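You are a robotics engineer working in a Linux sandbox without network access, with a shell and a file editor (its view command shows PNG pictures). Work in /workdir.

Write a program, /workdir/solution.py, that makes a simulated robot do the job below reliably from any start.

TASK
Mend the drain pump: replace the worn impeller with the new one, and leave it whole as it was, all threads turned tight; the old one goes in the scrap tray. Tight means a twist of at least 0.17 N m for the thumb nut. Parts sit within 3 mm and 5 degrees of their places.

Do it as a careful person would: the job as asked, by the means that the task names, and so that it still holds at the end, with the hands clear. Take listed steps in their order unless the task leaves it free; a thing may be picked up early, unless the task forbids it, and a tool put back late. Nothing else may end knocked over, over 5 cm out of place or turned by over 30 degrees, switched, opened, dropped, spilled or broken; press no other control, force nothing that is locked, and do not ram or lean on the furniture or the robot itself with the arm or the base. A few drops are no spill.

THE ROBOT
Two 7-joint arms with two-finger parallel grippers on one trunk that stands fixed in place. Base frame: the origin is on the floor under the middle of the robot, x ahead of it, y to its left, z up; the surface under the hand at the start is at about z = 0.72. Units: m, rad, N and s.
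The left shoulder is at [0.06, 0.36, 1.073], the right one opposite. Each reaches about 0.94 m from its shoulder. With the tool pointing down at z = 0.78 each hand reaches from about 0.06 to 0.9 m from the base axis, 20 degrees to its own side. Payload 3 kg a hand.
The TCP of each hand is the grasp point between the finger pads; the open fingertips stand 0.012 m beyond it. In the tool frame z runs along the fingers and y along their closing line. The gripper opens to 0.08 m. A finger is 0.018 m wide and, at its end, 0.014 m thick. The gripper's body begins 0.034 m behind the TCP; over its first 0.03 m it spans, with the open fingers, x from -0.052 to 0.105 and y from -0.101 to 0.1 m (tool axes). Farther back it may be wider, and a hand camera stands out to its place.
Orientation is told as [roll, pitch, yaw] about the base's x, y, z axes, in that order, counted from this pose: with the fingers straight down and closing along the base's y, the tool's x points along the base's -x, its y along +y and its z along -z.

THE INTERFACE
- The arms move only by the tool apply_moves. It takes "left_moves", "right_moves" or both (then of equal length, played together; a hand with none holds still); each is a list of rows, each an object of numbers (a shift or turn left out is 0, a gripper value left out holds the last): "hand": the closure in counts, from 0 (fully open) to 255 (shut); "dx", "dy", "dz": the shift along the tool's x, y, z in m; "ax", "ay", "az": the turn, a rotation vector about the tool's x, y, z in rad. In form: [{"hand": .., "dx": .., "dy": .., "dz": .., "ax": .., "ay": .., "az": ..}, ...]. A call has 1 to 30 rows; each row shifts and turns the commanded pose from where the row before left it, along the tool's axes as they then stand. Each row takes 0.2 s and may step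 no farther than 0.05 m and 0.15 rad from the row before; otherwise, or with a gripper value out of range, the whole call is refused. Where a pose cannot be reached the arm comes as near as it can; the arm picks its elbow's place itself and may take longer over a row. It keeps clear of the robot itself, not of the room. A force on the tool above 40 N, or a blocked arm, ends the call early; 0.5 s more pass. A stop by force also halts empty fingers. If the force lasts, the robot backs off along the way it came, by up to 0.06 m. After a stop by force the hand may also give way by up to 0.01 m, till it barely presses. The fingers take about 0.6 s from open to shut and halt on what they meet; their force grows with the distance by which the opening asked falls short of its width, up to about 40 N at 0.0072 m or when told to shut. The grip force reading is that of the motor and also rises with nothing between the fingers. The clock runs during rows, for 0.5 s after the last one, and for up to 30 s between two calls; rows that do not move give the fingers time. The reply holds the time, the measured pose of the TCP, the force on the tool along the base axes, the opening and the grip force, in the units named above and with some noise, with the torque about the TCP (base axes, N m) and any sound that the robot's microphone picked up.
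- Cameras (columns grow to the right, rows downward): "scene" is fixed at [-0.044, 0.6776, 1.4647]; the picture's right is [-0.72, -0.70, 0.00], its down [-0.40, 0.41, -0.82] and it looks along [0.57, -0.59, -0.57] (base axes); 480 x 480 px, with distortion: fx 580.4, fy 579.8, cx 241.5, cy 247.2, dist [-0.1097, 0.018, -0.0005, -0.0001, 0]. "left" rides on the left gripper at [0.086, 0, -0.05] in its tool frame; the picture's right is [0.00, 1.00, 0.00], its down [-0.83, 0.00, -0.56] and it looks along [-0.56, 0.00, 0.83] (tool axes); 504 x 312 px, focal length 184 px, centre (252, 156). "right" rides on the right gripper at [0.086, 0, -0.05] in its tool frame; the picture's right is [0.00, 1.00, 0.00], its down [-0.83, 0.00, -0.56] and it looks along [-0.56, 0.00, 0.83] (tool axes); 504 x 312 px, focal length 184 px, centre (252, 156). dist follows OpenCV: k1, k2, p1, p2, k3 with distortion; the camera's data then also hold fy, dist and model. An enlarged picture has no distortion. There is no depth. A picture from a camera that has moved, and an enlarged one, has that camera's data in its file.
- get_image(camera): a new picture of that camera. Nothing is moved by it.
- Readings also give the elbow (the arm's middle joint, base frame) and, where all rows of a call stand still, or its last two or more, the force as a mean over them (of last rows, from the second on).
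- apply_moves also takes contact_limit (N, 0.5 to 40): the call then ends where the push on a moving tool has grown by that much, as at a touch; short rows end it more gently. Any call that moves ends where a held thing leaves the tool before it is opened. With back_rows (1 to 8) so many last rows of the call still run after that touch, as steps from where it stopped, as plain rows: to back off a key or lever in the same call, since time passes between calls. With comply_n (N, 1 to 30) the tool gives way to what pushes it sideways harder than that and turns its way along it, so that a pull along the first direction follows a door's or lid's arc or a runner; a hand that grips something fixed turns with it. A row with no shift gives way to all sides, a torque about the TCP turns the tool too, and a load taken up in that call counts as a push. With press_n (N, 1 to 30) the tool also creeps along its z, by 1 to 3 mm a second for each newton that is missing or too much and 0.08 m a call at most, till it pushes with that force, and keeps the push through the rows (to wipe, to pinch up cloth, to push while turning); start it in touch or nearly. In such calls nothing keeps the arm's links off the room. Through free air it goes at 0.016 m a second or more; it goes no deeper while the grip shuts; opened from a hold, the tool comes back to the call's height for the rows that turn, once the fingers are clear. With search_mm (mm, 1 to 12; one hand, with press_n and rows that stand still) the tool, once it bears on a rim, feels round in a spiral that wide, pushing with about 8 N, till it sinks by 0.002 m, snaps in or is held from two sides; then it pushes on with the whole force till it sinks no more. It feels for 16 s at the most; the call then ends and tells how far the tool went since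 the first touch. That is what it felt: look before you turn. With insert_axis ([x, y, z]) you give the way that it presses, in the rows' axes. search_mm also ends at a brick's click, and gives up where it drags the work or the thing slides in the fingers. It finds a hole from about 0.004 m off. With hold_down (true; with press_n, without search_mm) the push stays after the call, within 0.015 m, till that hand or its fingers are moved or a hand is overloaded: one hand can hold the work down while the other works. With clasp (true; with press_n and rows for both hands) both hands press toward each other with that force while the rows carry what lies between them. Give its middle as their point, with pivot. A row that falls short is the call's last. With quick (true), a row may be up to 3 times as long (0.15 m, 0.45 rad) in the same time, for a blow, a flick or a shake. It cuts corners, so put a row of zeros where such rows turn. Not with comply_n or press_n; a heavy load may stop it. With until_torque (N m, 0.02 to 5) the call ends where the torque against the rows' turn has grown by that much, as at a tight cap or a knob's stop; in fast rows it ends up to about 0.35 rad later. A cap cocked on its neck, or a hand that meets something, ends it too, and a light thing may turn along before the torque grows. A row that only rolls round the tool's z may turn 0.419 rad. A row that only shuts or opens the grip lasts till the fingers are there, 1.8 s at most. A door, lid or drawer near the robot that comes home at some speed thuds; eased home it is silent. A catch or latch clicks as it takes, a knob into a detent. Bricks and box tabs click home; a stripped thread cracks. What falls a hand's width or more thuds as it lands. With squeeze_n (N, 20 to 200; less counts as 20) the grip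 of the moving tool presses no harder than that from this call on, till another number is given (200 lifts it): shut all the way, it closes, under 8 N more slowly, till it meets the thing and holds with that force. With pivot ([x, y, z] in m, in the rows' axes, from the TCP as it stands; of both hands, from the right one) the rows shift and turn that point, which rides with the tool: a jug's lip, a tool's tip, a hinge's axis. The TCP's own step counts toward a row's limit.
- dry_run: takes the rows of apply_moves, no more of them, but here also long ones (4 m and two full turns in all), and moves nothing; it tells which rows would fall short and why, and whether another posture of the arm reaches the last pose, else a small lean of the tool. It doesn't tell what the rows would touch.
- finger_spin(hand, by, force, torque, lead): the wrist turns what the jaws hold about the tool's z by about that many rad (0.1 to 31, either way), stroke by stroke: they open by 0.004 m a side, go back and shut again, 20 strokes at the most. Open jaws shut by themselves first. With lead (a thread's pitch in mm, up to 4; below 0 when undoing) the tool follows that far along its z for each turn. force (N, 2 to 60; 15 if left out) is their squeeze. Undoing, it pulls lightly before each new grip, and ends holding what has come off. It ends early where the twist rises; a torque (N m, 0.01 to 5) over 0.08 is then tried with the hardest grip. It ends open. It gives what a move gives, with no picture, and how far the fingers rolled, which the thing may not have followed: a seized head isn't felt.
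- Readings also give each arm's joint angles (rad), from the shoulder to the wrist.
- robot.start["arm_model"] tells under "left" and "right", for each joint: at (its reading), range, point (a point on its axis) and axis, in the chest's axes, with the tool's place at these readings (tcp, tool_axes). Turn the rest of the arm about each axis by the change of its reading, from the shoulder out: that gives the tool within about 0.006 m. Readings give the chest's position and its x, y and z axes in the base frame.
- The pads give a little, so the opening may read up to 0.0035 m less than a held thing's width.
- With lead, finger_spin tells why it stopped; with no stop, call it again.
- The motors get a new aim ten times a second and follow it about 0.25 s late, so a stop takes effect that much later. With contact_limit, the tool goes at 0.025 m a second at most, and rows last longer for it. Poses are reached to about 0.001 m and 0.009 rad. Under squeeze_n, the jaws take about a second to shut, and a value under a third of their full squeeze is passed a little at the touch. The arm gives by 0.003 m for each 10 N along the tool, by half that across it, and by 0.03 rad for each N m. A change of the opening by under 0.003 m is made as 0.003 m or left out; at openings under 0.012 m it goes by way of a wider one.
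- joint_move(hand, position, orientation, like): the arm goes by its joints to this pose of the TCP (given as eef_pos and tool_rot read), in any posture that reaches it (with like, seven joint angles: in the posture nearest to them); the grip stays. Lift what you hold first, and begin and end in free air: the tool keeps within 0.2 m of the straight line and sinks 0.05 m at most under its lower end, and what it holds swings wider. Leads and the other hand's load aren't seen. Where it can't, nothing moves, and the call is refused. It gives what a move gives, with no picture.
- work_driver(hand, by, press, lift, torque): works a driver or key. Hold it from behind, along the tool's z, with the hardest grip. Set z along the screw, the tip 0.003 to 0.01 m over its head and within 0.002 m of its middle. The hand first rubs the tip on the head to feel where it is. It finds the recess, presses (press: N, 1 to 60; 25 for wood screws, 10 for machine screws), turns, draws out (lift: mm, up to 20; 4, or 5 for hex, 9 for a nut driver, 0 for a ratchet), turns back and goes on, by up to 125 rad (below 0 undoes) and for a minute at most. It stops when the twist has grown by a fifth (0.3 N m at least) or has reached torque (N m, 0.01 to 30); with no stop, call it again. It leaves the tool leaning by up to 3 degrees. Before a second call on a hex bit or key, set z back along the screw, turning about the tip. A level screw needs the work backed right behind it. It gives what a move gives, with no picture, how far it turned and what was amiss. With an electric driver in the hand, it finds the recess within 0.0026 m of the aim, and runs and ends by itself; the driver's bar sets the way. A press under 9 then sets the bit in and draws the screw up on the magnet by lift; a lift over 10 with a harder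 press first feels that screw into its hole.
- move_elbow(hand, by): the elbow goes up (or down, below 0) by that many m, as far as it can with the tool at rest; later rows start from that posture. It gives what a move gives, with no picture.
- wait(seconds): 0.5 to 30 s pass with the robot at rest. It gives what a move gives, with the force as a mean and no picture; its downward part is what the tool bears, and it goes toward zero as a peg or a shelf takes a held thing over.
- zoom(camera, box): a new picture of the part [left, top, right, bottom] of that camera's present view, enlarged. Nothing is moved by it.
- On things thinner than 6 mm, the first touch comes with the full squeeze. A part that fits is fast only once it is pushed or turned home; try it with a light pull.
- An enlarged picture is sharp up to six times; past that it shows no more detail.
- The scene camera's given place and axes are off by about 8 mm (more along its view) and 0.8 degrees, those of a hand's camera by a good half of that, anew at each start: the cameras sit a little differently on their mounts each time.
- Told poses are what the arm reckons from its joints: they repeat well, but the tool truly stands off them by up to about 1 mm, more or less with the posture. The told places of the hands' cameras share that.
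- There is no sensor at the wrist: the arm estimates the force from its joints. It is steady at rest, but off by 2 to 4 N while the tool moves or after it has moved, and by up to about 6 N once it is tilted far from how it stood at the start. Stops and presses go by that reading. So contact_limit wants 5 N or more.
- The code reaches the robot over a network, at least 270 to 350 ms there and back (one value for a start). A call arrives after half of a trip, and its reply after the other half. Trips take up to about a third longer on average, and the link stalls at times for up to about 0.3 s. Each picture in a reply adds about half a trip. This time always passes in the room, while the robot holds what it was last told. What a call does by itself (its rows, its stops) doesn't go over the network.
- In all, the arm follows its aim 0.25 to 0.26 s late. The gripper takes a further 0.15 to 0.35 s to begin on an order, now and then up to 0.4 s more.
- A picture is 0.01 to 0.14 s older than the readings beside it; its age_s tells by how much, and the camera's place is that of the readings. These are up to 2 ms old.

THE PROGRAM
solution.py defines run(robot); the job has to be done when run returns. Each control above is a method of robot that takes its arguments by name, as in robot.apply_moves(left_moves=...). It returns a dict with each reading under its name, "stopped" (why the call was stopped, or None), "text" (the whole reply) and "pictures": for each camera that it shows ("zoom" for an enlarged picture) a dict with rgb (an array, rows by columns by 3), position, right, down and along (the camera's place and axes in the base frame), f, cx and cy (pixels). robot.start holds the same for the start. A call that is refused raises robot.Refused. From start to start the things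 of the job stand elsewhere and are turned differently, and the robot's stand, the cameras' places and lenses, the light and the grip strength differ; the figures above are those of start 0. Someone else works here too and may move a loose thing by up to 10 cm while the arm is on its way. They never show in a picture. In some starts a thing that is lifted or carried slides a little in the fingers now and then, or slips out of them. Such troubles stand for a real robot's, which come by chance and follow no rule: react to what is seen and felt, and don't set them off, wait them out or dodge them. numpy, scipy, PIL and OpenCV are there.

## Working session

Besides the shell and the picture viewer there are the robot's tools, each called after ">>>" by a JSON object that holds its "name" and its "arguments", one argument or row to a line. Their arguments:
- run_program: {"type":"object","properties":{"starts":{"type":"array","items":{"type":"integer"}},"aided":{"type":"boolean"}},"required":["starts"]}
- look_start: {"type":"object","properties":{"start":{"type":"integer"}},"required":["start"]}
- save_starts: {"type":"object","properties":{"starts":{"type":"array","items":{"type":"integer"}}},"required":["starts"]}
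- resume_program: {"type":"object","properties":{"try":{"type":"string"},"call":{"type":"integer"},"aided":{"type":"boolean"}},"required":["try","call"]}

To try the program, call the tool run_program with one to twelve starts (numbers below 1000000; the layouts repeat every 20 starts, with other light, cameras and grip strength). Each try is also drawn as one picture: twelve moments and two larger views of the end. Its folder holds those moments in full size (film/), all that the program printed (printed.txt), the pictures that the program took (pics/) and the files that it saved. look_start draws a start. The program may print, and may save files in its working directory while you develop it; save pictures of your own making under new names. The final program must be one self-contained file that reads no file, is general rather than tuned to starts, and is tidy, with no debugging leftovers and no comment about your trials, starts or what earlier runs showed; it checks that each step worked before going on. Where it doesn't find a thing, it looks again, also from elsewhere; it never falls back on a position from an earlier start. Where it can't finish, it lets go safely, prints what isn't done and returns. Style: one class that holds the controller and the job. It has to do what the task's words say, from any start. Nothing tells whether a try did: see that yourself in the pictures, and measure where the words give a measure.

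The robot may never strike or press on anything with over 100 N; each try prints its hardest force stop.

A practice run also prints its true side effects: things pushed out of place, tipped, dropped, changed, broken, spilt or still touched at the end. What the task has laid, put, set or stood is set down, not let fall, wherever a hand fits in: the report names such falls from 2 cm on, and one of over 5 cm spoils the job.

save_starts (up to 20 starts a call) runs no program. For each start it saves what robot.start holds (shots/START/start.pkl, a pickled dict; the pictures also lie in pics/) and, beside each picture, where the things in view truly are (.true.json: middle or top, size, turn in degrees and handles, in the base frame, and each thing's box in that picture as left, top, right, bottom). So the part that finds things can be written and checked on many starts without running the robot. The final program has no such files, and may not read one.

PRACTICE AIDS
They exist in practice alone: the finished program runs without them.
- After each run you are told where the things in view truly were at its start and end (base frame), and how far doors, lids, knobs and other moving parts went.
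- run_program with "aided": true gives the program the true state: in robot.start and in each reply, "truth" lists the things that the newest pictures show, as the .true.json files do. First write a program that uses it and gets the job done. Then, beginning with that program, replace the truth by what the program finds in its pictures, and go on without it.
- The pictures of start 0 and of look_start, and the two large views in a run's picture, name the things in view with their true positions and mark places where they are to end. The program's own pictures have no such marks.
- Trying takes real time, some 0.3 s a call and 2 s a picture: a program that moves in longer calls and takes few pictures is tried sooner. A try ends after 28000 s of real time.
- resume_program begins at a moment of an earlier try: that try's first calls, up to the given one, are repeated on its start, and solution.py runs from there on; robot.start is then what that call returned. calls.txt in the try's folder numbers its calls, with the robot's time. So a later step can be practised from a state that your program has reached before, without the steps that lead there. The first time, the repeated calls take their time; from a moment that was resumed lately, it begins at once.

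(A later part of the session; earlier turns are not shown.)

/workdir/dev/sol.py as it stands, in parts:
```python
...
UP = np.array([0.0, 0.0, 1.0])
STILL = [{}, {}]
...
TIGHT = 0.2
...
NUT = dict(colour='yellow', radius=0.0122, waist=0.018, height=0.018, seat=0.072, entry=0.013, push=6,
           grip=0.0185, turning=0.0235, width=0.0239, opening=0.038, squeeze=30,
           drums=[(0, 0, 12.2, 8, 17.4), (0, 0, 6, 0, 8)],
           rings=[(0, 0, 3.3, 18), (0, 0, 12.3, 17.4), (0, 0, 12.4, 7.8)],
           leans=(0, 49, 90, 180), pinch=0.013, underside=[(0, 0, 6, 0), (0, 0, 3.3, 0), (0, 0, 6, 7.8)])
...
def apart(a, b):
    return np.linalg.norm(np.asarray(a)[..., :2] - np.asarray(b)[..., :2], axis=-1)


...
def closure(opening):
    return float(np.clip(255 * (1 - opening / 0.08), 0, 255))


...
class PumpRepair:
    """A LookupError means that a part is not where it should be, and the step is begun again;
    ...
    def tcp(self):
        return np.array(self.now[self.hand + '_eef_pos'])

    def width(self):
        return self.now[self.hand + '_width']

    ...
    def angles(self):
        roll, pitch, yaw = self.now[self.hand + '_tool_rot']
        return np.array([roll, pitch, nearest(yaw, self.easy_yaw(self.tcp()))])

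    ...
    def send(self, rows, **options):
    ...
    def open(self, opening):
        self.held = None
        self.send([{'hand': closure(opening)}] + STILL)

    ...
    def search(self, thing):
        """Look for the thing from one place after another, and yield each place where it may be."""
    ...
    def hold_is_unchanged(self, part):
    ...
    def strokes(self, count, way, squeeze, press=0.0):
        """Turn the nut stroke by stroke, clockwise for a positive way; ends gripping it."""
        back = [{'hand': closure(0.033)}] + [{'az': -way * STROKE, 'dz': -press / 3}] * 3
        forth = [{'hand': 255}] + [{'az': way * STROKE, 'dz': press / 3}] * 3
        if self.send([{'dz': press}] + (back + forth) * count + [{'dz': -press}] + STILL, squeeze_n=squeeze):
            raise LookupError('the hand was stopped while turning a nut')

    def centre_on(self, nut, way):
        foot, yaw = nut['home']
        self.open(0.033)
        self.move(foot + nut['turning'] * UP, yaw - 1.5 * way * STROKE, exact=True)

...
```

>>> {"name": "run_program", "arguments": {
  "starts": [22,28,32,33,34,35,36,37,38,39,6,7],
  "aided": true
}}

```text
start 22: the program ran to its end; ended at 2174 s after 716 calls; force stops 1, the hardest at 42 N; side effects: none; picture: runs/041_start22/film.png
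truly, at the start (base frame, m): new impeller middle [0.501, 0.249, 0.735], turned 116.0 degrees; grey pump cover middle [0.405, 0.23, 0.822], turned -90.0 degrees; thumb nut middle [0.45, 0.23, 0.801], turned -90.0 degrees; thumb nut middle [0.36, 0.282, 0.801], turned -90.0 degrees; thumb nut middle [0.36, 0.178, 0.801], turned -90.0 degrees; scrap tray top [0.395, 0.031, 0.724], turned -113.0 degrees; pump leaflet middle [0.74, 0.216, 0.853], turned -98.0 degrees; scrap tray middle [0.395, 0.031, 0.735], turned -113.0 degrees
truly, at the end (base frame, m): grey pump cover middle [0.406, 0.23, 0.822], turned -90.0 degrees; thumb nut middle [0.45, 0.23, 0.801], turned -107.0 degrees; thumb nut middle [0.36, 0.282, 0.801], turned -9.0 degrees; thumb nut middle [0.36, 0.178, 0.801], turned -10.0 degrees; worn impeller middle [0.396, 0.031, 0.739], turned -74.0 degrees; scrap tray top [0.395, 0.031, 0.724], turned -113.0 degrees
The pump is mended.

start 28: the program ran to its end; ended at 2271 s after 748 calls; force stops 0; side effects: none; picture: runs/041_start28/film.png
truly, at the start (base frame, m): new impeller middle [0.325, -0.006, 0.735], turned -73.0 degrees; yellow strainer middle [0.39, 0.18, 0.809], turned -90.0 degrees; grey pump cover middle [0.405, 0.18, 0.822], turned -90.0 degrees; thumb nut middle [0.45, 0.18, 0.801], turned -90.0 degrees; thumb nut middle [0.36, 0.232, 0.801], turned -90.0 degrees; thumb nut middle [0.36, 0.128, 0.801], turned -90.0 degrees; scrap tray top [0.422, -0.13, 0.724], turned -167.0 degrees; pump leaflet middle [0.655, 0.194, 0.853], turned -91.0 degrees; scrap tray middle [0.422, -0.13, 0.735], turned -167.0 degrees
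truly, at the end (base frame, m): grey pump cover middle [0.406, 0.18, 0.822], turned -90.0 degrees; thumb nut middle [0.45, 0.18, 0.801], turned -104.0 degrees; thumb nut middle [0.36, 0.232, 0.801], turned -7.0 degrees; thumb nut middle [0.36, 0.128, 0.801], turned -11.0 degrees; worn impeller middle [0.42, -0.13, 0.739], turned -106.0 degrees; scrap tray top [0.422, -0.13, 0.724], turned -167.0 degrees
The pump is mended.

start 32: the program ran to its end; ended at 2247 s after 733 calls; force stops 0; side effects: none; picture: runs/041_start32/film.png
truly, at the start (base frame, m): new impeller middle [0.58, 0.208, 0.735], turned 166.0 degrees; yellow strainer middle [0.54, 0.08, 0.809], turned -90.0 degrees; grey pump cover middle [0.555, 0.08, 0.822], turned -90.0 degrees; thumb nut middle [0.6, 0.08, 0.801], turned -90.0 degrees; thumb nut middle [0.51, 0.132, 0.801], turned -90.0 degrees; thumb nut middle [0.51, 0.028, 0.801], turned -90.0 degrees; scrap tray top [0.667, -0.25, 0.724], turned -108.0 degrees; scrap tray middle [0.667, -0.25, 0.735], turned -108.0 degrees
truly, at the end (base frame, m): yellow strainer middle [0.54, 0.08, 0.809], turned -90.0 degrees; grey pump cover middle [0.556, 0.081, 0.822], turned -90.0 degrees; thumb nut middle [0.6, 0.08, 0.801], turned -108.0 degrees; thumb nut middle [0.51, 0.132, 0.801], turned 15.0 degrees; thumb nut middle [0.51, 0.028, 0.801], turned -14.0 degrees; worn impeller middle [0.664, -0.25, 0.739], turned -107.0 degrees; scrap tray top [0.667, -0.25, 0.724], turned -108.0 degrees
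The pump is mended.

start 33: the program ran to its end; ended at 2236 s after 738 calls; force stops 0; side effects: none; picture: runs/041_start33/film.png
truly, at the start (base frame, m): new impeller middle [0.469, 0.196, 0.735], turned 75.0 degrees; yellow strainer middle [0.39, 0.03, 0.809], turned -90.0 degrees; grey pump cover middle [0.405, 0.03, 0.822], turned -90.0 degrees; thumb nut middle [0.45, 0.03, 0.801], turned -90.0 degrees; thumb nut middle [0.36, 0.082, 0.801], turned -90.0 degrees; thumb nut middle [0.36, -0.022, 0.801], turned -90.0 degrees; scrap tray top [0.383, -0.233, 0.724], turned -73.0 degrees; pump leaflet middle [0.678, -0.055, 0.853], turned -90.0 degrees; scrap tray middle [0.383, -0.233, 0.735], turned -73.0 degrees
truly, at the end (base frame, m): yellow strainer middle [0.39, 0.03, 0.809], turned -89.0 degrees; grey pump cover middle [0.406, 0.03, 0.822], turned -90.0 degrees; thumb nut middle [0.45, 0.03, 0.801], turned -109.0 degrees; thumb nut middle [0.36, 0.082, 0.801], turned -8.0 degrees; thumb nut middle [0.36, -0.022, 0.801], turned -11.0 degrees; worn impeller middle [0.384, -0.234, 0.739], turned -107.0 degrees; scrap tray top [0.383, -0.233, 0.724], turned -73.0 degrees
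The pump is mended.

start 34: the program ran to its end; ended at 2295 s after 716 calls; force stops 0; side effects: none; picture: runs/041_start34/film.png
truly, at the start (base frame, m): new impeller middle [0.409, -0.035, 0.735], turned 154.0 degrees; yellow strainer middle [0.44, 0.08, 0.809], turned -90.0 degrees; grey pump cover middle [0.455, 0.08, 0.822], turned -90.0 degrees; thumb nut middle [0.5, 0.08, 0.801], turned -90.0 degrees; thumb nut middle [0.41, 0.132, 0.801], turned -90.0 degrees; thumb nut middle [0.41, 0.028, 0.801], turned -90.0 degrees; scrap tray top [0.458, -0.217, 0.724], turned 39.0 degrees; pump leaflet middle [0.71, 0.198, 0.853], turned -82.0 degrees; scrap tray middle [0.458, -0.217, 0.735], turned 39.0 degrees
truly, at the end (base frame, m): yellow strainer middle [0.44, 0.081, 0.809], turned -90.0 degrees; grey pump cover middle [0.456, 0.08, 0.822], turned -90.0 degrees; thumb nut middle [0.5, 0.08, 0.801], turned -105.0 degrees; thumb nut middle [0.41, 0.132, 0.801], turned 5.0 degrees; thumb nut middle [0.41, 0.028, 0.801], turned -25.0 degrees; worn impeller middle [0.458, -0.218, 0.739], turned -74.0 degrees; scrap tray top [0.458, -0.217, 0.724], turned 39.0 degrees
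The pump is mended.

start 35: the program ran to its end; ended at 2846 s after 972 calls; force stops 0; side effects: none; picture: runs/041_start35/film.png
truly, at the start (base frame, m): new impeller middle [0.67, 0.057, 0.735], turned -104.0 degrees; yellow strainer middle [0.54, -0.02, 0.809], turned -90.0 degrees; grey pump cover middle [0.555, -0.02, 0.822], turned -90.0 degrees; thumb nut middle [0.6, -0.02, 0.801], turned -90.0 degrees; thumb nut middle [0.51, 0.032, 0.801], turned -90.0 degrees; thumb nut middle [0.51, -0.072, 0.801], turned -90.0 degrees; scrap tray top [0.69, -0.1, 0.724], turned 12.0 degrees; scrap tray middle [0.69, -0.1, 0.735], turned 12.0 degrees
truly, at the end (base frame, m): yellow strainer middle [0.54, -0.02, 0.809], turned -90.0 degrees; grey pump cover middle [0.556, -0.019, 0.822], turned -90.0 degrees; thumb nut middle [0.6, -0.02, 0.801], turned -66.0 degrees; thumb nut middle [0.51, 0.032, 0.801], turned 60.0 degrees; thumb nut middle [0.51, -0.072, 0.801], turned -12.0 degrees; worn impeller middle [0.689, -0.102, 0.739], turned -74.0 degrees; scrap tray top [0.69, -0.1, 0.724], turned 12.0 degrees
Trying again: the thumb nut 1 slipped out of the fingers.
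Trying again: the thumb nut 2 slipped out of the fingers.
Trying again: the thumb nut 2 slipped out of the fingers.
Trying again: the thumb nut 2 slipped out of the fingers.
The pump is mended.

start 36: the program ran to its end; ended at 2397 s after 750 calls; force stops 0; side effects: none; picture: runs/041_start36/film.png
truly, at the start (base frame, m): new impeller middle [0.376, -0.019, 0.735], turned 13.0 degrees; yellow strainer middle [0.44, 0.08, 0.809], turned -90.0 degrees; grey pump cover middle [0.455, 0.08, 0.822], turned -90.0 degrees; thumb nut middle [0.5, 0.08, 0.801], turned -90.0 degrees; thumb nut middle [0.41, 0.132, 0.801], turned -90.0 degrees; thumb nut middle [0.41, 0.028, 0.801], turned -90.0 degrees; scrap tray top [0.56, -0.105, 0.724], turned 141.0 degrees; pump leaflet middle [0.791, 0.198, 0.853], turned -99.0 degrees; scrap tray middle [0.56, -0.105, 0.735], turned 141.0 degrees
truly, at the end (base frame, m): grey pump cover middle [0.456, 0.08, 0.822], turned -90.0 degrees; thumb nut middle [0.5, 0.08, 0.801], turned -148.0 degrees; thumb nut middle [0.41, 0.132, 0.801], turned -31.0 degrees; thumb nut middle [0.41, 0.028, 0.801], turned -96.0 degrees; worn impeller middle [0.561, -0.105, 0.739], turned -106.0 degrees; scrap tray top [0.56, -0.105, 0.724], turned 141.0 degrees
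The pump is mended.

start 37: the program ran to its end; ended at 2363 s after 749 calls; force stops 0; side effects: none; picture: runs/041_start37/film.png
truly, at the start (base frame, m): new impeller middle [0.539, 0.048, 0.735], turned -27.0 degrees; yellow strainer middle [0.44, 0.13, 0.809], turned -90.0 degrees; grey pump cover middle [0.455, 0.13, 0.822], turned -90.0 degrees; thumb nut middle [0.5, 0.13, 0.801], turned -90.0 degrees; thumb nut middle [0.41, 0.182, 0.801], turned -90.0 degrees; thumb nut middle [0.41, 0.078, 0.801], turned -90.0 degrees; scrap tray top [0.562, -0.102, 0.724], turned -51.0 degrees; pump leaflet middle [0.793, 0.152, 0.853], turned -96.0 degrees; scrap tray middle [0.562, -0.102, 0.735], turned -51.0 degrees
truly, at the end (base frame, m): yellow strainer middle [0.44, 0.13, 0.809], turned -90.0 degrees; grey pump cover middle [0.456, 0.13, 0.822], turned -90.0 degrees; thumb nut middle [0.5, 0.13, 0.801], turned -166.0 degrees; thumb nut middle [0.41, 0.182, 0.801], turned -31.0 degrees; thumb nut middle [0.41, 0.078, 0.801], turned -31.0 degrees; worn impeller middle [0.565, -0.1, 0.739], turned -75.0 degrees; scrap tray top [0.562, -0.102, 0.724], turned -51.0 degrees
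The pump is mended.

start 38: the program ran to its end; ended at 2277 s after 745 calls; force stops 0; side effects: none; picture: runs/041_start38/film.png
truly, at the start (base frame, m): new impeller middle [0.467, -0.036, 0.735], turned -99.0 degrees; yellow strainer middle [0.39, 0.13, 0.809], turned -90.0 degrees; grey pump cover middle [0.405, 0.13, 0.822], turned -90.0 degrees; thumb nut middle [0.45, 0.13, 0.801], turned -90.0 degrees; thumb nut middle [0.36, 0.182, 0.801], turned -90.0 degrees; thumb nut middle [0.36, 0.078, 0.801], turned -90.0 degrees; scrap tray top [0.367, -0.185, 0.724], turned -64.0 degrees; pump leaflet middle [0.659, 0.155, 0.853], turned -103.0 degrees; scrap tray middle [0.367, -0.185, 0.735], turned -64.0 degrees
truly, at the end (base frame, m): yellow strainer middle [0.39, 0.13, 0.809], turned -91.0 degrees; grey pump cover middle [0.406, 0.13, 0.822], turned -90.0 degrees; thumb nut middle [0.45, 0.13, 0.801], turned -105.0 degrees; thumb nut middle [0.36, 0.182, 0.801], turned -2.0 degrees; thumb nut middle [0.36, 0.078, 0.801], turned -28.0 degrees; worn impeller middle [0.368, -0.186, 0.739], turned -105.0 degrees; scrap tray top [0.367, -0.185, 0.724], turned -64.0 degrees
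The pump is mended.

start 39: the program ran to its end; ended at 2195 s after 707 calls; force stops 0; side effects: none; picture: runs/041_start39/film.png
truly, at the start (base frame, m): new impeller middle [0.487, 0.067, 0.735], turned -153.0 degrees; grey pump cover middle [0.505, 0.18, 0.822], turned -90.0 degrees; thumb nut middle [0.55, 0.18, 0.801], turned -90.0 degrees; thumb nut middle [0.46, 0.232, 0.801], turned -90.0 degrees; thumb nut middle [0.46, 0.128, 0.801], turned -90.0 degrees; scrap tray top [0.401, -0.153, 0.724], turned -89.0 degrees; scrap tray middle [0.401, -0.153, 0.735], turned -89.0 degrees; pump leaflet middle [0.753, 0.292, 0.853], turned -97.0 degrees
truly, at the end (base frame, m): grey pump cover middle [0.506, 0.181, 0.822], turned -90.0 degrees; thumb nut middle [0.55, 0.18, 0.801], turned -105.0 degrees; thumb nut middle [0.46, 0.232, 0.801], turned 2.0 degrees; thumb nut middle [0.46, 0.128, 0.801], turned -7.0 degrees; worn impeller middle [0.399, -0.154, 0.739], turned -74.0 degrees; scrap tray top [0.401, -0.153, 0.724], turned -89.0 degrees
The pump is mended.

start 6: the program ran to its end; ended at 2540 s after 888 calls; force stops 0; side effects: none; picture: runs/041_start6/film.png
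truly, at the start (base frame, m): new impeller middle [0.346, 0.157, 0.735], turned 34.0 degrees; grey pump cover middle [0.455, 0.18, 0.822], turned -90.0 degrees; thumb nut middle [0.5, 0.18, 0.801], turned -90.0 degrees; thumb nut middle [0.41, 0.232, 0.801], turned -90.0 degrees; thumb nut middle [0.41, 0.128, 0.801], turned -90.0 degrees; scrap tray top [0.478, -0.057, 0.724], turned 142.0 degrees; scrap tray middle [0.478, -0.057, 0.735], turned 142.0 degrees; pump leaflet middle [0.736, 0.293, 0.853], turned -108.0 degrees
truly, at the end (base frame, m): grey pump cover middle [0.456, 0.18, 0.822], turned -90.0 degrees; thumb nut middle [0.5, 0.18, 0.801], turned -103.0 degrees; thumb nut middle [0.41, 0.232, 0.801], turned 14.0 degrees; thumb nut middle [0.41, 0.128, 0.801], turned -24.0 degrees; worn impeller middle [0.479, -0.058, 0.739], turned -74.0 degrees; scrap tray top [0.478, -0.057, 0.724], turned 142.0 degrees
Trying again: the shaft cap slipped out of the fingers.
Trying again: the wear plate slipped out of the fingers.
The pump is mended.

start 7: the program ran to its end; ended at 2382 s after 713 calls; force stops 0; side effects: none; picture: runs/041_start7/film.png
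truly, at the start (base frame, m): new impeller middle [0.459, 0.132, 0.735], turned -31.0 degrees; yellow strainer middle [0.59, 0.13, 0.809], turned -90.0 degrees; grey pump cover middle [0.605, 0.13, 0.822], turned -90.0 degrees; thumb nut middle [0.65, 0.13, 0.801], turned -90.0 degrees; thumb nut middle [0.56, 0.182, 0.801], turned -90.0 degrees; thumb nut middle [0.56, 0.078, 0.801], turned -90.0 degrees; scrap tray top [0.603, -0.206, 0.724], turned -22.0 degrees; scrap tray middle [0.603, -0.206, 0.735], turned -22.0 degrees; pump leaflet middle [0.803, 0.238, 0.853], turned -83.0 degrees
truly, at the end (base frame, m): yellow strainer middle [0.59, 0.13, 0.809], turned -90.0 degrees; grey pump cover middle [0.606, 0.13, 0.822], turned -90.0 degrees; thumb nut middle [0.65, 0.13, 0.801], turned 171.0 degrees; thumb nut middle [0.56, 0.182, 0.801], turned -63.0 degrees; thumb nut middle [0.56, 0.078, 0.801], turned -81.0 degrees; worn impeller middle [0.603, -0.206, 0.739], turned -106.0 degrees; scrap tray top [0.603, -0.206, 0.724], turned -22.0 degrees
The pump is mended.
```

```bash
cd /workdir; for s in 35 6; do grep -h "left the tool" -B2 -A2 runs/041_start$s/log.txt | sed -e 's/; the commanded pose is now the measured one//' | cut -c1-210; echo; done; grep -h -A1 "passed its limit" runs/041_start22/log.txt | cut -c1-240
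```

```text
    screw_on left ['thumb nut 1'] -> False tcp [600.1, -19.4, 828.5] yaw -215.8 F [0.3, -1.4, 1.1] w 0.0234 g 30.0  
    parking_place left ['thumb nut 1', {'left'}] -> (array([0.64 , 0.142, 0.72 ]), np.float64(0.0)) tcp [600.1, -19.4, 828.5] yaw -215.8 F [0.3, -1.4, 1.1] w 0.0234 g 30.0  
      ! #477 apply_moves stopped in row 13 (left hand): the held thing left the tool [0.6237, 0.1253, 0.7752] [-1.4, -0.5, -0.4] 0.0
        truth [([0.619, 0.12, 0.729], -142.0, 0), ([0.412, 0.07, 0.729], 133.0, 0), ([0.412, -0.11, 0.729], 11.0, 0)]
        truth [([0.619, 0.12, 0.729], -142.0, 0), ([0.412, 0.07, 0.729], 133.0, 0), ([0.412, -0.11, 0.729], 11.0, 0)]
--
      fit look_at_hold pic 97 #611 [445.0, 153.0, 720.7] d [0.02, 0.03, 0.16] yaw 24.7 lean 0.8 q 0.95 [([0.445, 0.153, 0.729], -76.0, 0)]
    note_hold left ['thumb nut 2', 0.0003] -> None tcp [444.9, 152.7, 738.5] yaw 0.0 F [-1.1, 1.0, 0.2] w 0.0234 g 30.8  off [-0.07, 0.2, 17.92]
      ! #612 apply_moves stopped in row 5 (left hand): the held thing left the tool [0.4523, 0.1481, 0.7734] [-2.2, 1.3, -1.1] 0.0077
        truth [([0.6, -0.02, 0.801], -65.0, 0), ([0.446, 0.153, 0.729], -74.0, 0), ([0.412, -0.11, 0.729], 11.0, 0)]
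        truth [([0.6, -0.02, 0.801], -65.0, 0), ([0.446, 0.153, 0.729], -74.0, 0), ([0.412, -0.11, 0.729], 11.0, 0)]
--
      fit look_at_hold pic 102 #637 [445.7, 153.3, 720.6] d [-0.07, 0.07, 0.23] yaw 24.7 lean 0.9 q 0.93 [([0.446, 0.153, 0.729], -74.0, 0)]
    note_hold left ['thumb nut 2', 0.0003] -> None tcp [445.4, 153.0, 739.0] yaw 0.0 F [-0.9, 0.5, -0.2] w 0.0234 g 31.0  off [-0.4, 0.25, 18.62]
      ! #638 apply_moves stopped in row 6 (left hand): the held thing left the tool [0.4589, 0.143, 0.7742] [-2.3, 0.4, 0.0] 0.0147
        truth []
        truth []
--
    turning_place left ['thumb nut 2'] -> (array([0.448, 0.154, 0.72 ]), np.float64(0.5591148879851371)) tcp [442.1, 150.7, 880.1] yaw -16.6 F [-1.8, -0.3, 0.0] w 0.0801 g 0.0  
    travel left [[0.4264, 0.1457, 0.7375], 0.5591, 0.88, 0.0384] -> None tcp [425.7, 146.0, 880.2] yaw 31.9 F [-1.3, 0.5, 0.4] w 0.0381 g 0.0 q [0.2, 0.0, 0.33, 2.66, -0.0, 0.48, 1.09] 
      ! #708 apply_moves stopped in row 5 (left hand): the held thing left the tool [0.4269, 0.1458, 0.778] [-1.4, -0.1, -0.9] 0.0014
        truth [([0.6, -0.02, 0.801], -65.0, 0), ([0.423, 0.14, 0.729], 19.0, 180), ([0.412, -0.11, 0.729], 11.0, 0)]
        truth [([0.6, -0.02, 0.801], -65.0, 0), ([0.423, 0.14, 0.729], 19.0, 180), ([0.412, -0.11, 0.729], 11.0, 0)]

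    pull_up left [0.021] -> True tcp [440.6, 179.7, 830.7] yaw 0.4 F [0.7, 1.5, 0.3] w 0.0161 g 36.5  
    parking_place left ['shaft cap', {'left'}] -> (array([ 0.34 , -0.038,  0.72 ]), np.float64(0.0)) tcp [440.6, 179.7, 830.7] yaw 0.4 F [0.7, 1.5, 0.3] w 0.0161 g 36.5  
      ! #286 apply_moves stopped in row 24 (left hand): the held thing left the tool [0.3465, -0.03, 0.7703] [0.3, 1.9, -0.1] 0.0
        truth [([0.331, -0.003, 0.727], -112.0, 180)]
        truth [([0.331, -0.003, 0.727], -112.0, 180)]
--
      fit look_at_hold pic 80 #547 [412.7, 319.5, 720.1] d [-0.03, 0.37, 0.23] yaw -90.7 lean 0.4 q 0.94 [([0.413, 0.32, 0.731], 180.0, 0)]
    note_hold left ['wear plate', 0.0003] -> None tcp [412.7, 319.6, 744.3] yaw -90.1 F [0.8, 1.4, -0.5] w 0.0312 g 36.4  off [-0.38, 0.03, 24.44]
      ! #548 apply_moves stopped in row 6 (left hand): the held thing left the tool [0.4197, 0.3065, 0.7869] [0.4, 0.9, -1.1] 0.0
        truth [([0.417, 0.315, 0.731], -179.0, 0)]
        truth [([0.417, 0.315, 0.731], -179.0, 0)]

      ! #351 apply_moves stopped in row 28 (left hand): the force on the tool passed its limit at 42 N (the readings are from after the stop); the commande [0.3902, 0.2294, 0.7896] [3.1, -0.2, 4.6] 0.0219
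    feel_down left [0.7759, 25, 0.0007] -> True tcp [390.2, 229.4, 789.5] yaw 12.8 F [1.4, -0.6, 6.9] w 0.0219 g 0.1  
```

```bash
cd /workdir; python3 - <<'EOF'
import re,glob,numpy as np
T=[];F=[]
for f in sorted(glob.glob('runs/041_*/log.txt')):
    for l in open(f):
        m=re.search(r'comes_off \w+ \[\] -> (\w+).* F \[([^\]]*)\] w ([0-9.]+) g ([0-9.]+)',l)
        if m and m.group(1)=='True': T.append([float(x) for x in m.group(2).split(',')]+[float(m.group(4))])
T=np.array(T); print(len(T)); print(np.sort(T[:,2])); print(np.sort(T[:,3])[[0,-1]])
EOF
for f in runs/041_*; do echo -n "$(basename $f): "; grep -c "hold_is_unchanged.*False" $f/log.txt | tr '\n' ' '; grep -c "comes_off" $f/log.txt | tr '\n' ' ';  grep "stands_proud left\|stands_proud right" $f/log.txt | sed -e "s/.*\['\([a-z0-9 ]*\)'.*-> \([-0-9.None]*\) .*/\2/" | tr '\n' ' '; echo; done
```

```text
36
[-2.9 -2.7 -2.  -2.  -1.7 -1.7 -1.6 -1.5 -1.5 -1.4 -1.4 -1.3 -1.3 -1.1
 -1.1 -1.1 -1.1 -1.  -0.9 -0.9 -0.7 -0.7 -0.5 -0.4 -0.4 -0.4 -0.3 -0.2
  0.   0.   0.   0.   0.2  0.3  0.9  1.1]
[24.9 33.4]
041_start22: 0 36 0.0346 0.0002 0.0001 0.0005 0.0007 0.0003 0.0001 -0.0004 0.0005 
041_start28: 0 36 0.0315 0.0004 -0.0002 0.0001 0.0002 -0.0 0.0003 0.0003 0.0005 
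041_start32: 0 36 0.0351 0.0 -0.0002 0.0008 -0.0004 -0.0 0.0004 0.0002 -0.0005 
041_start33: 0 36 0.0347 -0.0003 0.0002 0.0004 0.0 -0.0001 -0.0005 -0.0003 -0.0004 
041_start34: 0 36 0.0366 -0.0006 -0.0001 0.0001 0.0003 -0.0001 0.0001 0.0003 0.0001 
041_start35: 1 36 0.0346 0.0002 -0.0001 0.0004 0.0004 0.0003 0.0002 0.0 0.0 
041_start36: 0 39 0.0302 -0.0003 -0.0003 0.0004 -0.0002 0.0 0.0 0.0008 -0.0002 
041_start37: 0 39 0.02 0.0006 -0.0002 0.0007 -0.0004 -0.0 -0.0002 -0.0003 0.0003 
041_start38: 0 36 -0.0003 -0.0002 0.0006 0.0001 0.0002 0.0004 0.0004 -0.0003 
041_start39: 0 36 0.0005 0.0004 0.0008 0.0 -0.0001 0.0001 0.0004 -0.0002 
041_start6: 0 36 0.0184 -0.0007 -0.0004 -0.0004 -0.0004 0.0002 0.0 -0.0005 -0.0003 
041_start7: 0 39 0.0002 0.0002 0.0007 0.0003 0.0009 0.0 0.0006 0.0001 
```

```bash
cd /workdir; for s in 22 7 33; do echo "-- $s"; grep -h -A1 "finger_spin" runs/041_start$s/log.txt | grep -v "^--" | cut -c7-230; done; cat runs/041_*/log.txt runs/039_*/log.txt | grep finger_spin | sed -e 's/.*finger_spin //' -e 's/\[.*//' -e 's/[0-9.-]\+/N/g' | sort | uniq -c
```

```text
-- 22
! #626 finger_spin fingers rolled: 0.017 | stopped: the twist at the wrist rose to the torque asked for [0.3605, 0.1781, 0.8159] [0.6, -0.2, -2.7] 0.0372
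  truth [([0.36, 0.178, 0.801], -10.0, 0)]
! #643 finger_spin fingers rolled: 0.017 | stopped: the twist at the wrist rose to the torque asked for [0.3606, 0.1779, 0.815] [0.5, -0.7, -1.0] 0.0376
  truth [([0.36, 0.178, 0.801], -10.0, 0)]
! #667 finger_spin fingers rolled: 0.017 | stopped: the twist at the wrist rose to the torque asked for [0.3597, 0.2814, 0.8165] [3.1, 0.2, 0.7] 0.0372
  truth [([0.36, 0.282, 0.801], -9.0, 0)]
! #680 finger_spin fingers rolled: 0.017 | stopped: the twist at the wrist rose to the torque asked for [0.3599, 0.2816, 0.8153] [0.9, -0.5, 1.9] 0.0376
  truth [([0.36, 0.282, 0.801], -9.0, 0)]
! #703 finger_spin fingers rolled: 0.035 | stopped: the twist at the wrist rose to the torque asked for [0.4496, 0.229, 0.8153] [0.7, -0.2, 0.9] 0.0376
  truth [([0.45, 0.23, 0.801], -107.0, 0)]
! #710 finger_spin fingers rolled: 0.035 | stopped: the twist at the wrist rose to the torque asked for [0.4497, 0.2291, 0.8155] [0.6, 0.2, 0.7] 0.0376
  truth [([0.45, 0.23, 0.801], -107.0, 0)]
-- 7
! #613 finger_spin fingers rolled: 0.035 | stopped: the twist at the wrist rose to the torque asked for [0.56, 0.0778, 0.8151] [0.2, -1.2, -1.9] 0.0376
  truth [([0.56, 0.078, 0.801], -77.0, 0)]
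! #625 finger_spin fingers rolled: 0.035 | stopped: the twist at the wrist rose to the torque asked for [0.5601, 0.0776, 0.8153] [0.1, -2.5, -0.5] 0.0376
  truth [([0.56, 0.078, 0.801], -82.0, 0)]
! #645 finger_spin fingers rolled: 0.803 [0.5599, 0.1829, 0.8164] [0.6, 4.3, 1.1] 0.0367
  truth [([0.56, 0.182, 0.801], -63.0, 0)]
! #662 finger_spin fingers rolled: 0.471 | stopped: the twist at the wrist rose to the torque asked for [0.5599, 0.182, 0.8151] [1.3, 2.9, 1.9] 0.0378
  truth [([0.56, 0.182, 0.801], -64.0, 0)]
! #675 finger_spin fingers rolled: 0.0 | stopped: the twist at the wrist rose to the torque asked for [0.5597, 0.1822, 0.8154] [0.1, 1.5, 0.1] 0.0378
  truth [([0.56, 0.182, 0.801], -63.0, 0)]
! #698 finger_spin fingers rolled: 0.017 | stopped: the twist at the wrist rose to the torque asked for [0.6507, 0.1304, 0.8151] [-0.2, 2.4, 0.5] 0.0376
  truth [([0.65, 0.13, 0.801], 171.0, 0)]
! #708 finger_spin fingers rolled: 0.017 | stopped: the twist at the wrist rose to the torque asked for [0.6508, 0.1304, 0.8152] [1.1, 2.9, -0.9] 0.0376
  truth [([0.65, 0.13, 0.801], 171.0, 0)]
-- 33
! #634 finger_spin fingers rolled: 0.017 | stopped: the twist at the wrist rose to the torque asked for [0.3604, -0.0218, 0.8152] [0.5, 0.0, -0.8] 0.0376
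  truth [([0.36, -0.022, 0.801], -9.0, 0)]
! #651 finger_spin fingers rolled: 0.017 | stopped: the twist at the wrist rose to the torque asked for [0.3602, -0.0204, 0.815] [1.5, -2.0, -1.5] 0.0376
  truth [([0.36, -0.022, 0.801], -11.0, 0)]
! #680 finger_spin fingers rolled: 0.0 | stopped: the twist at the wrist rose to the torque asked for [0.3598, 0.0826, 0.8155] [-1.8, 0.6, 0.8] 0.0376
  truth [([0.36, 0.082, 0.801], -8.0, 0)]
! #697 finger_spin fingers rolled: 0.017 | stopped: the twist at the wrist rose to the torque asked for [0.3598, 0.0824, 0.8154] [-1.2, -1.0, 2.1] 0.0376
  truth [([0.36, 0.082, 0.801], -8.0, 0)]
! #716 finger_spin fingers rolled: 0.017 | stopped: the twist at the wrist rose to the torque asked for [0.4501, 0.0302, 0.815] [-0.2, -1.2, 1.7] 0.0376
  truth [([0.45, 0.03, 0.801], -109.0, 0)]
! #733 finger_spin fingers rolled: 0.035 | stopped: the twist at the wrist rose to the torque asked for [0.4508, 0.0304, 0.8151] [-1.4, 1.0, 0.5] 0.0376
  truth [([0.45, 0.03, 0.801], -109.0, 0)]
      1 fingers rolled: N 
    132 fingers rolled: N | stopped: the twist at the wrist rose to the torque asked for 
```

```bash
cd /workdir; cat > dev/x5.py <<'EOF'

def run(robot):
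    s = PumpRepair(robot); s.hand = 'left'
    def show(t):
        tr = robot.get_image(camera='left')['truth']
        if isinstance(tr, dict): tr = tr['things']
        print(t, '%.1f' % np.degrees(s.angles()[2]), s.now['left_wrist_torque'][2], s.width(), [x['yaw'] for x in tr if 'nut' in x['name'] and apart(x['centre'], s.tcp()) < 0.01], end=' | ')
    show('open')
    s.send([{'hand': 255}] + STILL * 2, squeeze_n=200); show('grip')
    for i in range(7):
        s.send([{'az': 0.012}] + STILL * 2); show('+')
    print()
    s.open(0.036); show('open')
    s.send([{'hand': 255}] + STILL * 2, squeeze_n=200); show('grip')
    for i in range(9):
        s.send([{'az': -0.012}] + STILL * 2); show('-')
EOF
cat dev/sol.py dev/x5.py > solution.py
```

```text
(no output)
```

>>> {"name": "resume_program", "arguments": {
  "try": "041_start22",
  "call": 680,
  "aided": true
}}

```text
start 22: the program ran to its end; ended at 2120 s after 39 calls; force stops 1, the hardest at 42 N; side effects: pump nut1 is still touched; picture: runs/042_start22/film.png
truly, at the start (base frame, m): new impeller middle [0.501, 0.249, 0.735], turned 116.0 degrees; grey pump cover middle [0.405, 0.23, 0.822], turned -90.0 degrees; thumb nut middle [0.45, 0.23, 0.801], turned -90.0 degrees; thumb nut middle [0.36, 0.282, 0.801], turned -90.0 degrees; thumb nut middle [0.36, 0.178, 0.801], turned -90.0 degrees; scrap tray top [0.395, 0.031, 0.724], turned -113.0 degrees; pump leaflet middle [0.74, 0.216, 0.853], turned -98.0 degrees; scrap tray middle [0.395, 0.031, 0.735], turned -113.0 degrees
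truly, at the end (base frame, m): wear plate middle [0.39, 0.23, 0.789], turned -90.0 degrees; grey pump cover middle [0.406, 0.23, 0.822], turned -90.0 degrees; thumb nut middle [0.45, 0.23, 0.801], turned -107.0 degrees; thumb nut middle [0.36, 0.282, 0.801], turned -9.0 degrees; thumb nut middle [0.36, 0.178, 0.801], turned -10.0 degrees; worn impeller middle [0.396, 0.031, 0.739], turned -74.0 degrees; scrap tray top [0.395, 0.031, 0.724], turned -113.0 degrees; scrap tray middle [0.395, 0.031, 0.735], turned -113.0 degrees; pump leaflet middle [0.74, 0.216, 0.853], turned -98.0 degrees
open -26.3 0.02 0.0376 [-9.0] | grip -26.2 0.03 0.0236 [-9.0] | + -26.4 0.16 0.0236 [-9.0] | + -27.1 0.34 0.0236 [-9.0] | + -27.8 0.33 0.0236 [-9.0] | + -28.5 0.39 0.0238 [-9.0] | + -29.1 0.19 0.0238 [-9.0] | + -29.9 -0.02 0.0238 [-9.0] | + -30.6 0.11 0.0238 [-9.0] | 
open -31.0 -0.07 0.0357 [-9.0] | grip -30.8 0.13 0.0238 [-9.0] | - -30.3 -0.01 0.0238 [-9.0] | - -29.5 0.12 0.0238 [-9.0] | - -28.8 0.0 0.0238 [-9.0] | - -28.0 0.11 0.0236 [-9.0] | - -27.3 0.14 0.0236 [-9.0] | - -26.6 -0.09 0.0236 [-9.0] | - -26.0 0.02 0.0236 [-9.0] | - -25.5 -0.02 0.0236 [-9.0] | - -24.9 0.04 0.0236 [-9.0] |
```

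```bash
cd /workdir; grep -m3 "fit note_hold" runs/041_start22/log.txt | cut -c1-120; cat > dev/x5.py <<'EOF'

def run(robot):
    s = PumpRepair(robot); s.hand = 'left'
    def show(t):
        tr = robot.get_image(camera='left')['truth']
        if isinstance(tr, dict): tr = tr['things']
        x = [x for x in tr if 'nut' in x['name'] and apart(x['centre'], s.tcp()) < 0.01]
        print(t, [a['yaw'] for a in x], (s.now['stopped'] or '')[:22], [l[15:] for l in s.now['text'].split('\n') if l.startswith(('fingers rolled', 'heard'))], end=' | ')
        return x
    nut = dict(NUT, home=(s.tcp() - NUT['turning'] * UP, s.angles()[2]))
    print(show('start'))
    for i in range(3):
        s.centre_on(nut, 1); s.strokes(1, 1, 36); show('stroke+36')
    print()
    s.centre_on(nut, -1); s.strokes(2, -1, 200); show('loosen')
    for tq in (0.05, 0.05, 0.1, 0.1, 0.15, 0.15, 0.2, 0.2, 0.3, 0.3):
        s.centre_on(nut, -1)
        s.now = robot.finger_spin(hand='left', by=3, torque=tq, force=36, lead=1.0); show('spin %.2f' % tq)
    print()
    s.centre_on(nut, -1); s.strokes(2, -1, 200); show('loosen')
    for sq in (20, 20, 20, 20, 25, 25, 30, 30, 36, 36):
        s.centre_on(nut, 1); s.strokes(1, 1, sq); show('stroke+%d' % sq)
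EOF
cat dev/sol.py dev/x5.py > solution.py
```

```text
      fit note_hold pic 21 #50 [450.1, 228.8, 792.3] d [0.08, -0.29, 0.02] yaw 0.0 lean 0.0 q 0.92 [([0.45, 0.23, 0.801]
      fit note_hold pic 22 #90 [450.2, 228.8, 801.1] d [0.17, -0.14, 0.16] yaw 0.0 lean 0.0 q 0.95 [([0.45, 0.23, 0.809]
      fit note_hold pic 25 #116 [359.7, 281.4, 792.4] d [0.05, 0.06, 0.1] yaw 0.0 lean 0.0 q 0.93 [([0.36, 0.282, 0.801]
```

>>> {"name": "resume_program", "arguments": {
  "try": "041_start22",
  "call": 50,
  "aided": true
}}

```text
start 22: the program ran to its end; ended at 570 s after 208 calls; force stops 0; side effects: pump nut0 is still touched; picture: runs/043_start22/film.png
truly, at the start (base frame, m): new impeller middle [0.501, 0.249, 0.735], turned 116.0 degrees; grey pump cover middle [0.405, 0.23, 0.822], turned -90.0 degrees; thumb nut middle [0.45, 0.23, 0.801], turned -90.0 degrees; thumb nut middle [0.36, 0.282, 0.801], turned -90.0 degrees; thumb nut middle [0.36, 0.178, 0.801], turned -90.0 degrees; scrap tray top [0.395, 0.031, 0.724], turned -113.0 degrees; pump leaflet middle [0.74, 0.216, 0.853], turned -98.0 degrees; scrap tray middle [0.395, 0.031, 0.735], turned -113.0 degrees
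truly, at the end (base frame, m): new impeller middle [0.501, 0.249, 0.735], turned 116.0 degrees; grey pump cover middle [0.405, 0.23, 0.822], turned -90.0 degrees; thumb nut middle [0.45, 0.23, 0.801], turned 160.0 degrees; thumb nut middle [0.36, 0.282, 0.801], turned -90.0 degrees; thumb nut middle [0.36, 0.178, 0.801], turned -90.0 degrees; scrap tray top [0.395, 0.031, 0.724], turned -113.0 degrees; scrap tray middle [0.395, 0.031, 0.735], turned -113.0 degrees; pump leaflet middle [0.74, 0.216, 0.853], turned -98.0 degrees
start [-90.0]  [] | [{'name': 'thumb nut', 'centre': [0.45, 0.23, 0.801], 'size': [0.025, 0.025, 0.018], 'yaw': -90.0, 'tilt': 0, 'foot_top_z': [0.792, 0.81]}]
stroke+36 [-161.0]  [] | stroke+36 [149.0]  [] | stroke+36 [149.0]  [] | 
loosen [-99.0]  [] | spin 0.05 [-100.0] the twist at the wrist [' 0.0'] | spin 0.05 [-102.0] the twist at the wrist [' 0.017'] | spin 0.10 [-105.0] the twist at the wrist [' 0.017'] | spin 0.10 [-105.0] the twist at the wrist [' 0.035'] | spin 0.15 [-111.0] the twist at the wrist [' 0.035'] | spin 0.15 [-112.0] the twist at the wrist [' 0.035'] | spin 0.20 [-161.0] the twist at the wrist [' 0.977'] | spin 0.20 [-160.0] the twist at the wrist [' 0.035'] | spin 0.30 [-171.0] the twist at the wrist [' 0.035'] | spin 0.30 [-173.0] the twist at the wrist [' 0.035'] | 
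loosen [-31.0]  [] | stroke+20 [-102.0]  [] | stroke+20 [-164.0]  [] | stroke+20 [-164.0]  [] | stroke+20 [-168.0]  [] | stroke+25 [-172.0]  [] | stroke+25 [-174.0]  [] | stroke+30 [173.0]  [] | stroke+30 [167.0]  [] | stroke+36 [161.0]  [] | stroke+36 [160.0]  [] |
```

```bash
cd /workdir; cat > dev/x5.py <<'EOF'

def run(robot):
    s = PumpRepair(robot); s.hand = 'left'
    def yaw():
        tr = robot.get_image(camera='left')['truth']
        if isinstance(tr, dict): tr = tr['things']
        return [x['yaw'] for x in tr if 'nut' in x['name'] and apart(x['centre'], s.tcp()) < 0.01]
    nut = dict(NUT, home=(s.tcp() - NUT['turning'] * UP, s.angles()[2] + 0.3))
    print(yaw())
    for hand in (closure(0.036), 255):
        s.centre_on(nut, 1)
        s.send([{'hand': hand}] + STILL * 2, squeeze_n=36); T = []; A = [s.angles()[2]]
        for i in range(24):
            s.send([{'az': 0.044}] + STILL); T.append(s.now['left_wrist_torque'][2]); A.append(s.angles()[2])
        lag = (np.array(A[1:]) - A[0] + 0.044 * np.arange(1, 25))
        print(round(hand), 'mean %.3f' % np.mean(T), T, '\n lag', np.round(lag * 1000).astype(int).tolist(), yaw())
EOF
cat dev/sol.py dev/x5.py > solution.py
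```

```text
(no output)
```

>>> {"name": "resume_program", "arguments": {
  "try": "041_start22",
  "call": 680,
  "aided": true
}}

```text
start 22: the program ran to its end; ended at 2172 s after 67 calls; force stops 0; side effects: pump nut1 is still touched; picture: runs/044_start22/film.png
truly, at the start (base frame, m): new impeller middle [0.501, 0.249, 0.735], turned 116.0 degrees; grey pump cover middle [0.405, 0.23, 0.822], turned -90.0 degrees; thumb nut middle [0.45, 0.23, 0.801], turned -90.0 degrees; thumb nut middle [0.36, 0.282, 0.801], turned -90.0 degrees; thumb nut middle [0.36, 0.178, 0.801], turned -90.0 degrees; scrap tray top [0.395, 0.031, 0.724], turned -113.0 degrees; pump leaflet middle [0.74, 0.216, 0.853], turned -98.0 degrees; scrap tray middle [0.395, 0.031, 0.735], turned -113.0 degrees
truly, at the end (base frame, m): grey pump cover middle [0.406, 0.23, 0.822], turned -90.0 degrees; thumb nut middle [0.45, 0.23, 0.801], turned -107.0 degrees; thumb nut middle [0.36, 0.282, 0.801], turned -9.0 degrees; thumb nut middle [0.36, 0.178, 0.801], turned -10.0 degrees; worn impeller middle [0.396, 0.031, 0.739], turned -74.0 degrees; scrap tray top [0.395, 0.031, 0.724], turned -113.0 degrees; scrap tray middle [0.395, 0.031, 0.735], turned -113.0 degrees; pump leaflet middle [0.74, 0.216, 0.853], turned -98.0 degrees
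[-9.0]
140 mean -0.013 [0.11, 0.12, 0.09, 0.08, 0.13, 0.05, -0.06, -0.03, 0.01, 0.02, -0.01, -0.13, -0.12, -0.12, -0.09, -0.08, -0.11, -0.05, -0.02, -0.07, -0.01, -0.05, 0.02, 0.0] 
 lag [-3, 1, -1, -2, -5, 1, -3, -4, -7, -3, -6, -4, -1, 0, -5, -1, -4, -5, 2, -3, 1, -2, -2, 0] [-9.0]
255 mean 0.192 [0.04, -0.2, 0.2, 0.3, 0.36, 0.43, 0.39, 0.17, 0.29, 0.13, 0.12, -0.01, -0.02, 0.04, 0.02, 0.28, 0.27, 0.35, 0.33, 0.35, 0.22, 0.27, 0.25, 0.03] 
 lag [-3, -3, 3, 5, 9, 13, 11, 8, 10, 6, 2, 1, 2, -2, 4, 4, 6, 9, 11, 6, 8, 5, 7, 2] [-9.0]
```

```bash
cd /workdir; python3 - <<'EOF'
import re,glob,numpy as np
D=[]
for f in sorted(glob.glob('runs/04[1]_*/log.txt')+glob.glob('runs/03[69]_*/log.txt')):
    t=open(f).read()
    for blk in t.split('== tighten')[1:]:
        y=[float(m) for m in re.findall(r'truth \[\(\[[^\]]*\], ([-0-9.]+),',blk)]
        if len(y)>1: D.append((y[-1]-y[0]+180)%360-180)
print(len(D),np.sort(D)[:15])
EOF
cat > dev/x5.py <<'EOF'

def run(robot):
    s = PumpRepair(robot); s.hand = 'left'
    nut = dict(NUT, home=(s.tcp() - NUT['turning'] * UP, s.angles()[2]))
    s.centre_on(nut, -1)
    for i in range(5): s.strokes(3, -1, 200 if i == 0 else 30)
    for i in range(12):
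        s.centre_on(nut, -1)
        s.now = robot.finger_spin(hand='left', by=0.8, torque=TIGHT, force=36, lead=1.0)
        print((s.now['stopped'] or '')[:22], [l[15:] for l in s.now['text'].split('\n') if l.startswith(('fingers rolled', 'heard'))], end=' | ')
EOF
cat dev/sol.py dev/x5.py > solution.py
```

```text
93 [-6. -5. -5. -4. -4. -4. -4. -3. -3. -3. -2. -2. -2. -2. -2.]
```

>>> {"name": "resume_program", "arguments": {
  "try": "041_start22",
  "call": 50,
  "aided": true
}}

```text
start 22: the program ran to its end; ended at 344 s after 75 calls; force stops 0; side effects: none; picture: runs/045_start22/film.png
truly, at the start (base frame, m): new impeller middle [0.501, 0.249, 0.735], turned 116.0 degrees; grey pump cover middle [0.405, 0.23, 0.822], turned -90.0 degrees; thumb nut middle [0.45, 0.23, 0.801], turned -90.0 degrees; thumb nut middle [0.36, 0.282, 0.801], turned -90.0 degrees; thumb nut middle [0.36, 0.178, 0.801], turned -90.0 degrees; scrap tray top [0.395, 0.031, 0.724], turned -113.0 degrees; pump leaflet middle [0.74, 0.216, 0.853], turned -98.0 degrees; scrap tray middle [0.395, 0.031, 0.735], turned -113.0 degrees
truly, at the end (base frame, m): new impeller middle [0.501, 0.249, 0.735], turned 116.0 degrees; grey pump cover middle [0.405, 0.23, 0.822], turned -90.0 degrees; thumb nut middle [0.45, 0.23, 0.802], turned 73.0 degrees; thumb nut middle [0.36, 0.282, 0.801], turned -90.0 degrees; thumb nut middle [0.36, 0.178, 0.801], turned -90.0 degrees; scrap tray top [0.395, 0.031, 0.724], turned -113.0 degrees; scrap tray middle [0.395, 0.031, 0.735], turned -113.0 degrees; pump leaflet middle [0.74, 0.216, 0.853], turned -98.0 degrees
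 [' 0.803'] |  [' 0.803'] |  [' 0.803'] |  [' 0.803'] |  [' 0.803'] |  [' 0.803'] |  [' 0.803'] |  [' 0.803'] |  [' 0.803'] |  [' 0.803'] |  [' 0.803'] |  [' 0.803'] |
```

```bash
cd /workdir; python3 - <<'EOF'
import re,glob,numpy as np
seen=set();n=0
for f in sorted(glob.glob('runs/0[2-4]*/log.txt')):
    L=open(f).read().split('\n'); step='';ax=None
    if any(l.startswith('== find') for l in L): n+=1
    else: continue
    for i,l in enumerate(L):
        if l.startswith('=='): step=l[3:].split(' t ')[0]
        m=re.search(r'fit calibrate .*?\[([-0-9.]+), ([-0-9.]+)',l)
        if m: ax=np.array([float(m.group(1)),float(m.group(2))])/1000
        if 'left the tool' in l and ax is not None:
            m=re.search(r'\[([-0-9.]+), ([-0-9.]+), ([-0-9.]+)\]',l)
            if not m: continue
            p=np.array([float(x) for x in m.groups()]); r=np.linalg.norm(p[:2]-ax)*1000
            if 'nut' in step and abs(r-60)<3 and p[2]<0.832: continue
            print(f.split('/')[1][:11],step[:22],'r%.0f z%.0f'%(r,(p[2]-0.72)*1000),end=' ; ')
print(n)
EOF
```

```text
024_start0 take off cover r1 z180 ; 025_start6 take off strainer r109 z147 ; 025_start6 refit cover r254 z107 ; 025_start6 refit thumb nut 3 r158 z61 ; 027_start11 refit cover r185 z85 ; 027_start11 refit thumb nut 2 r152 z64 ; 027_start2 refit thumb nut 2 r187 z66 ; 027_start2 refit thumb nut 2 r185 z69 ; 027_start5 take off thumb nut 3 r60 z112 ; 036_start1 refit thumb nut 1 r73 z167 ; 036_start11 fit the new impeller r112 z130 ; 036_start2 take off cover r285 z166 ; 036_start6 take off cover r230 z64 ; 036_start6 refit wear plate r190 z126 ; 036_start7 refit wear plate r62 z126 ; 039_start22 refit thumb nut 2 r59 z113 ; 039_start22 refit thumb nut 2 r59 z113 ; 039_start22 refit thumb nut 2 r59 z113 ; 039_start28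 refit cover r231 z77 ; 039_start28 refit thumb nut 1 r90 z116 ; 041_start35 refit thumb nut 1 r167 z55 ; 041_start35 refit thumb nut 2 r189 z53 ; 041_start35 refit thumb nut 2 r182 z54 ; 041_start35 refit thumb nut 2 r200 z58 ; 041_start6 take off shaft cap r230 z50 ; 041_start6 refit wear plate r128 z67 ; 64
```

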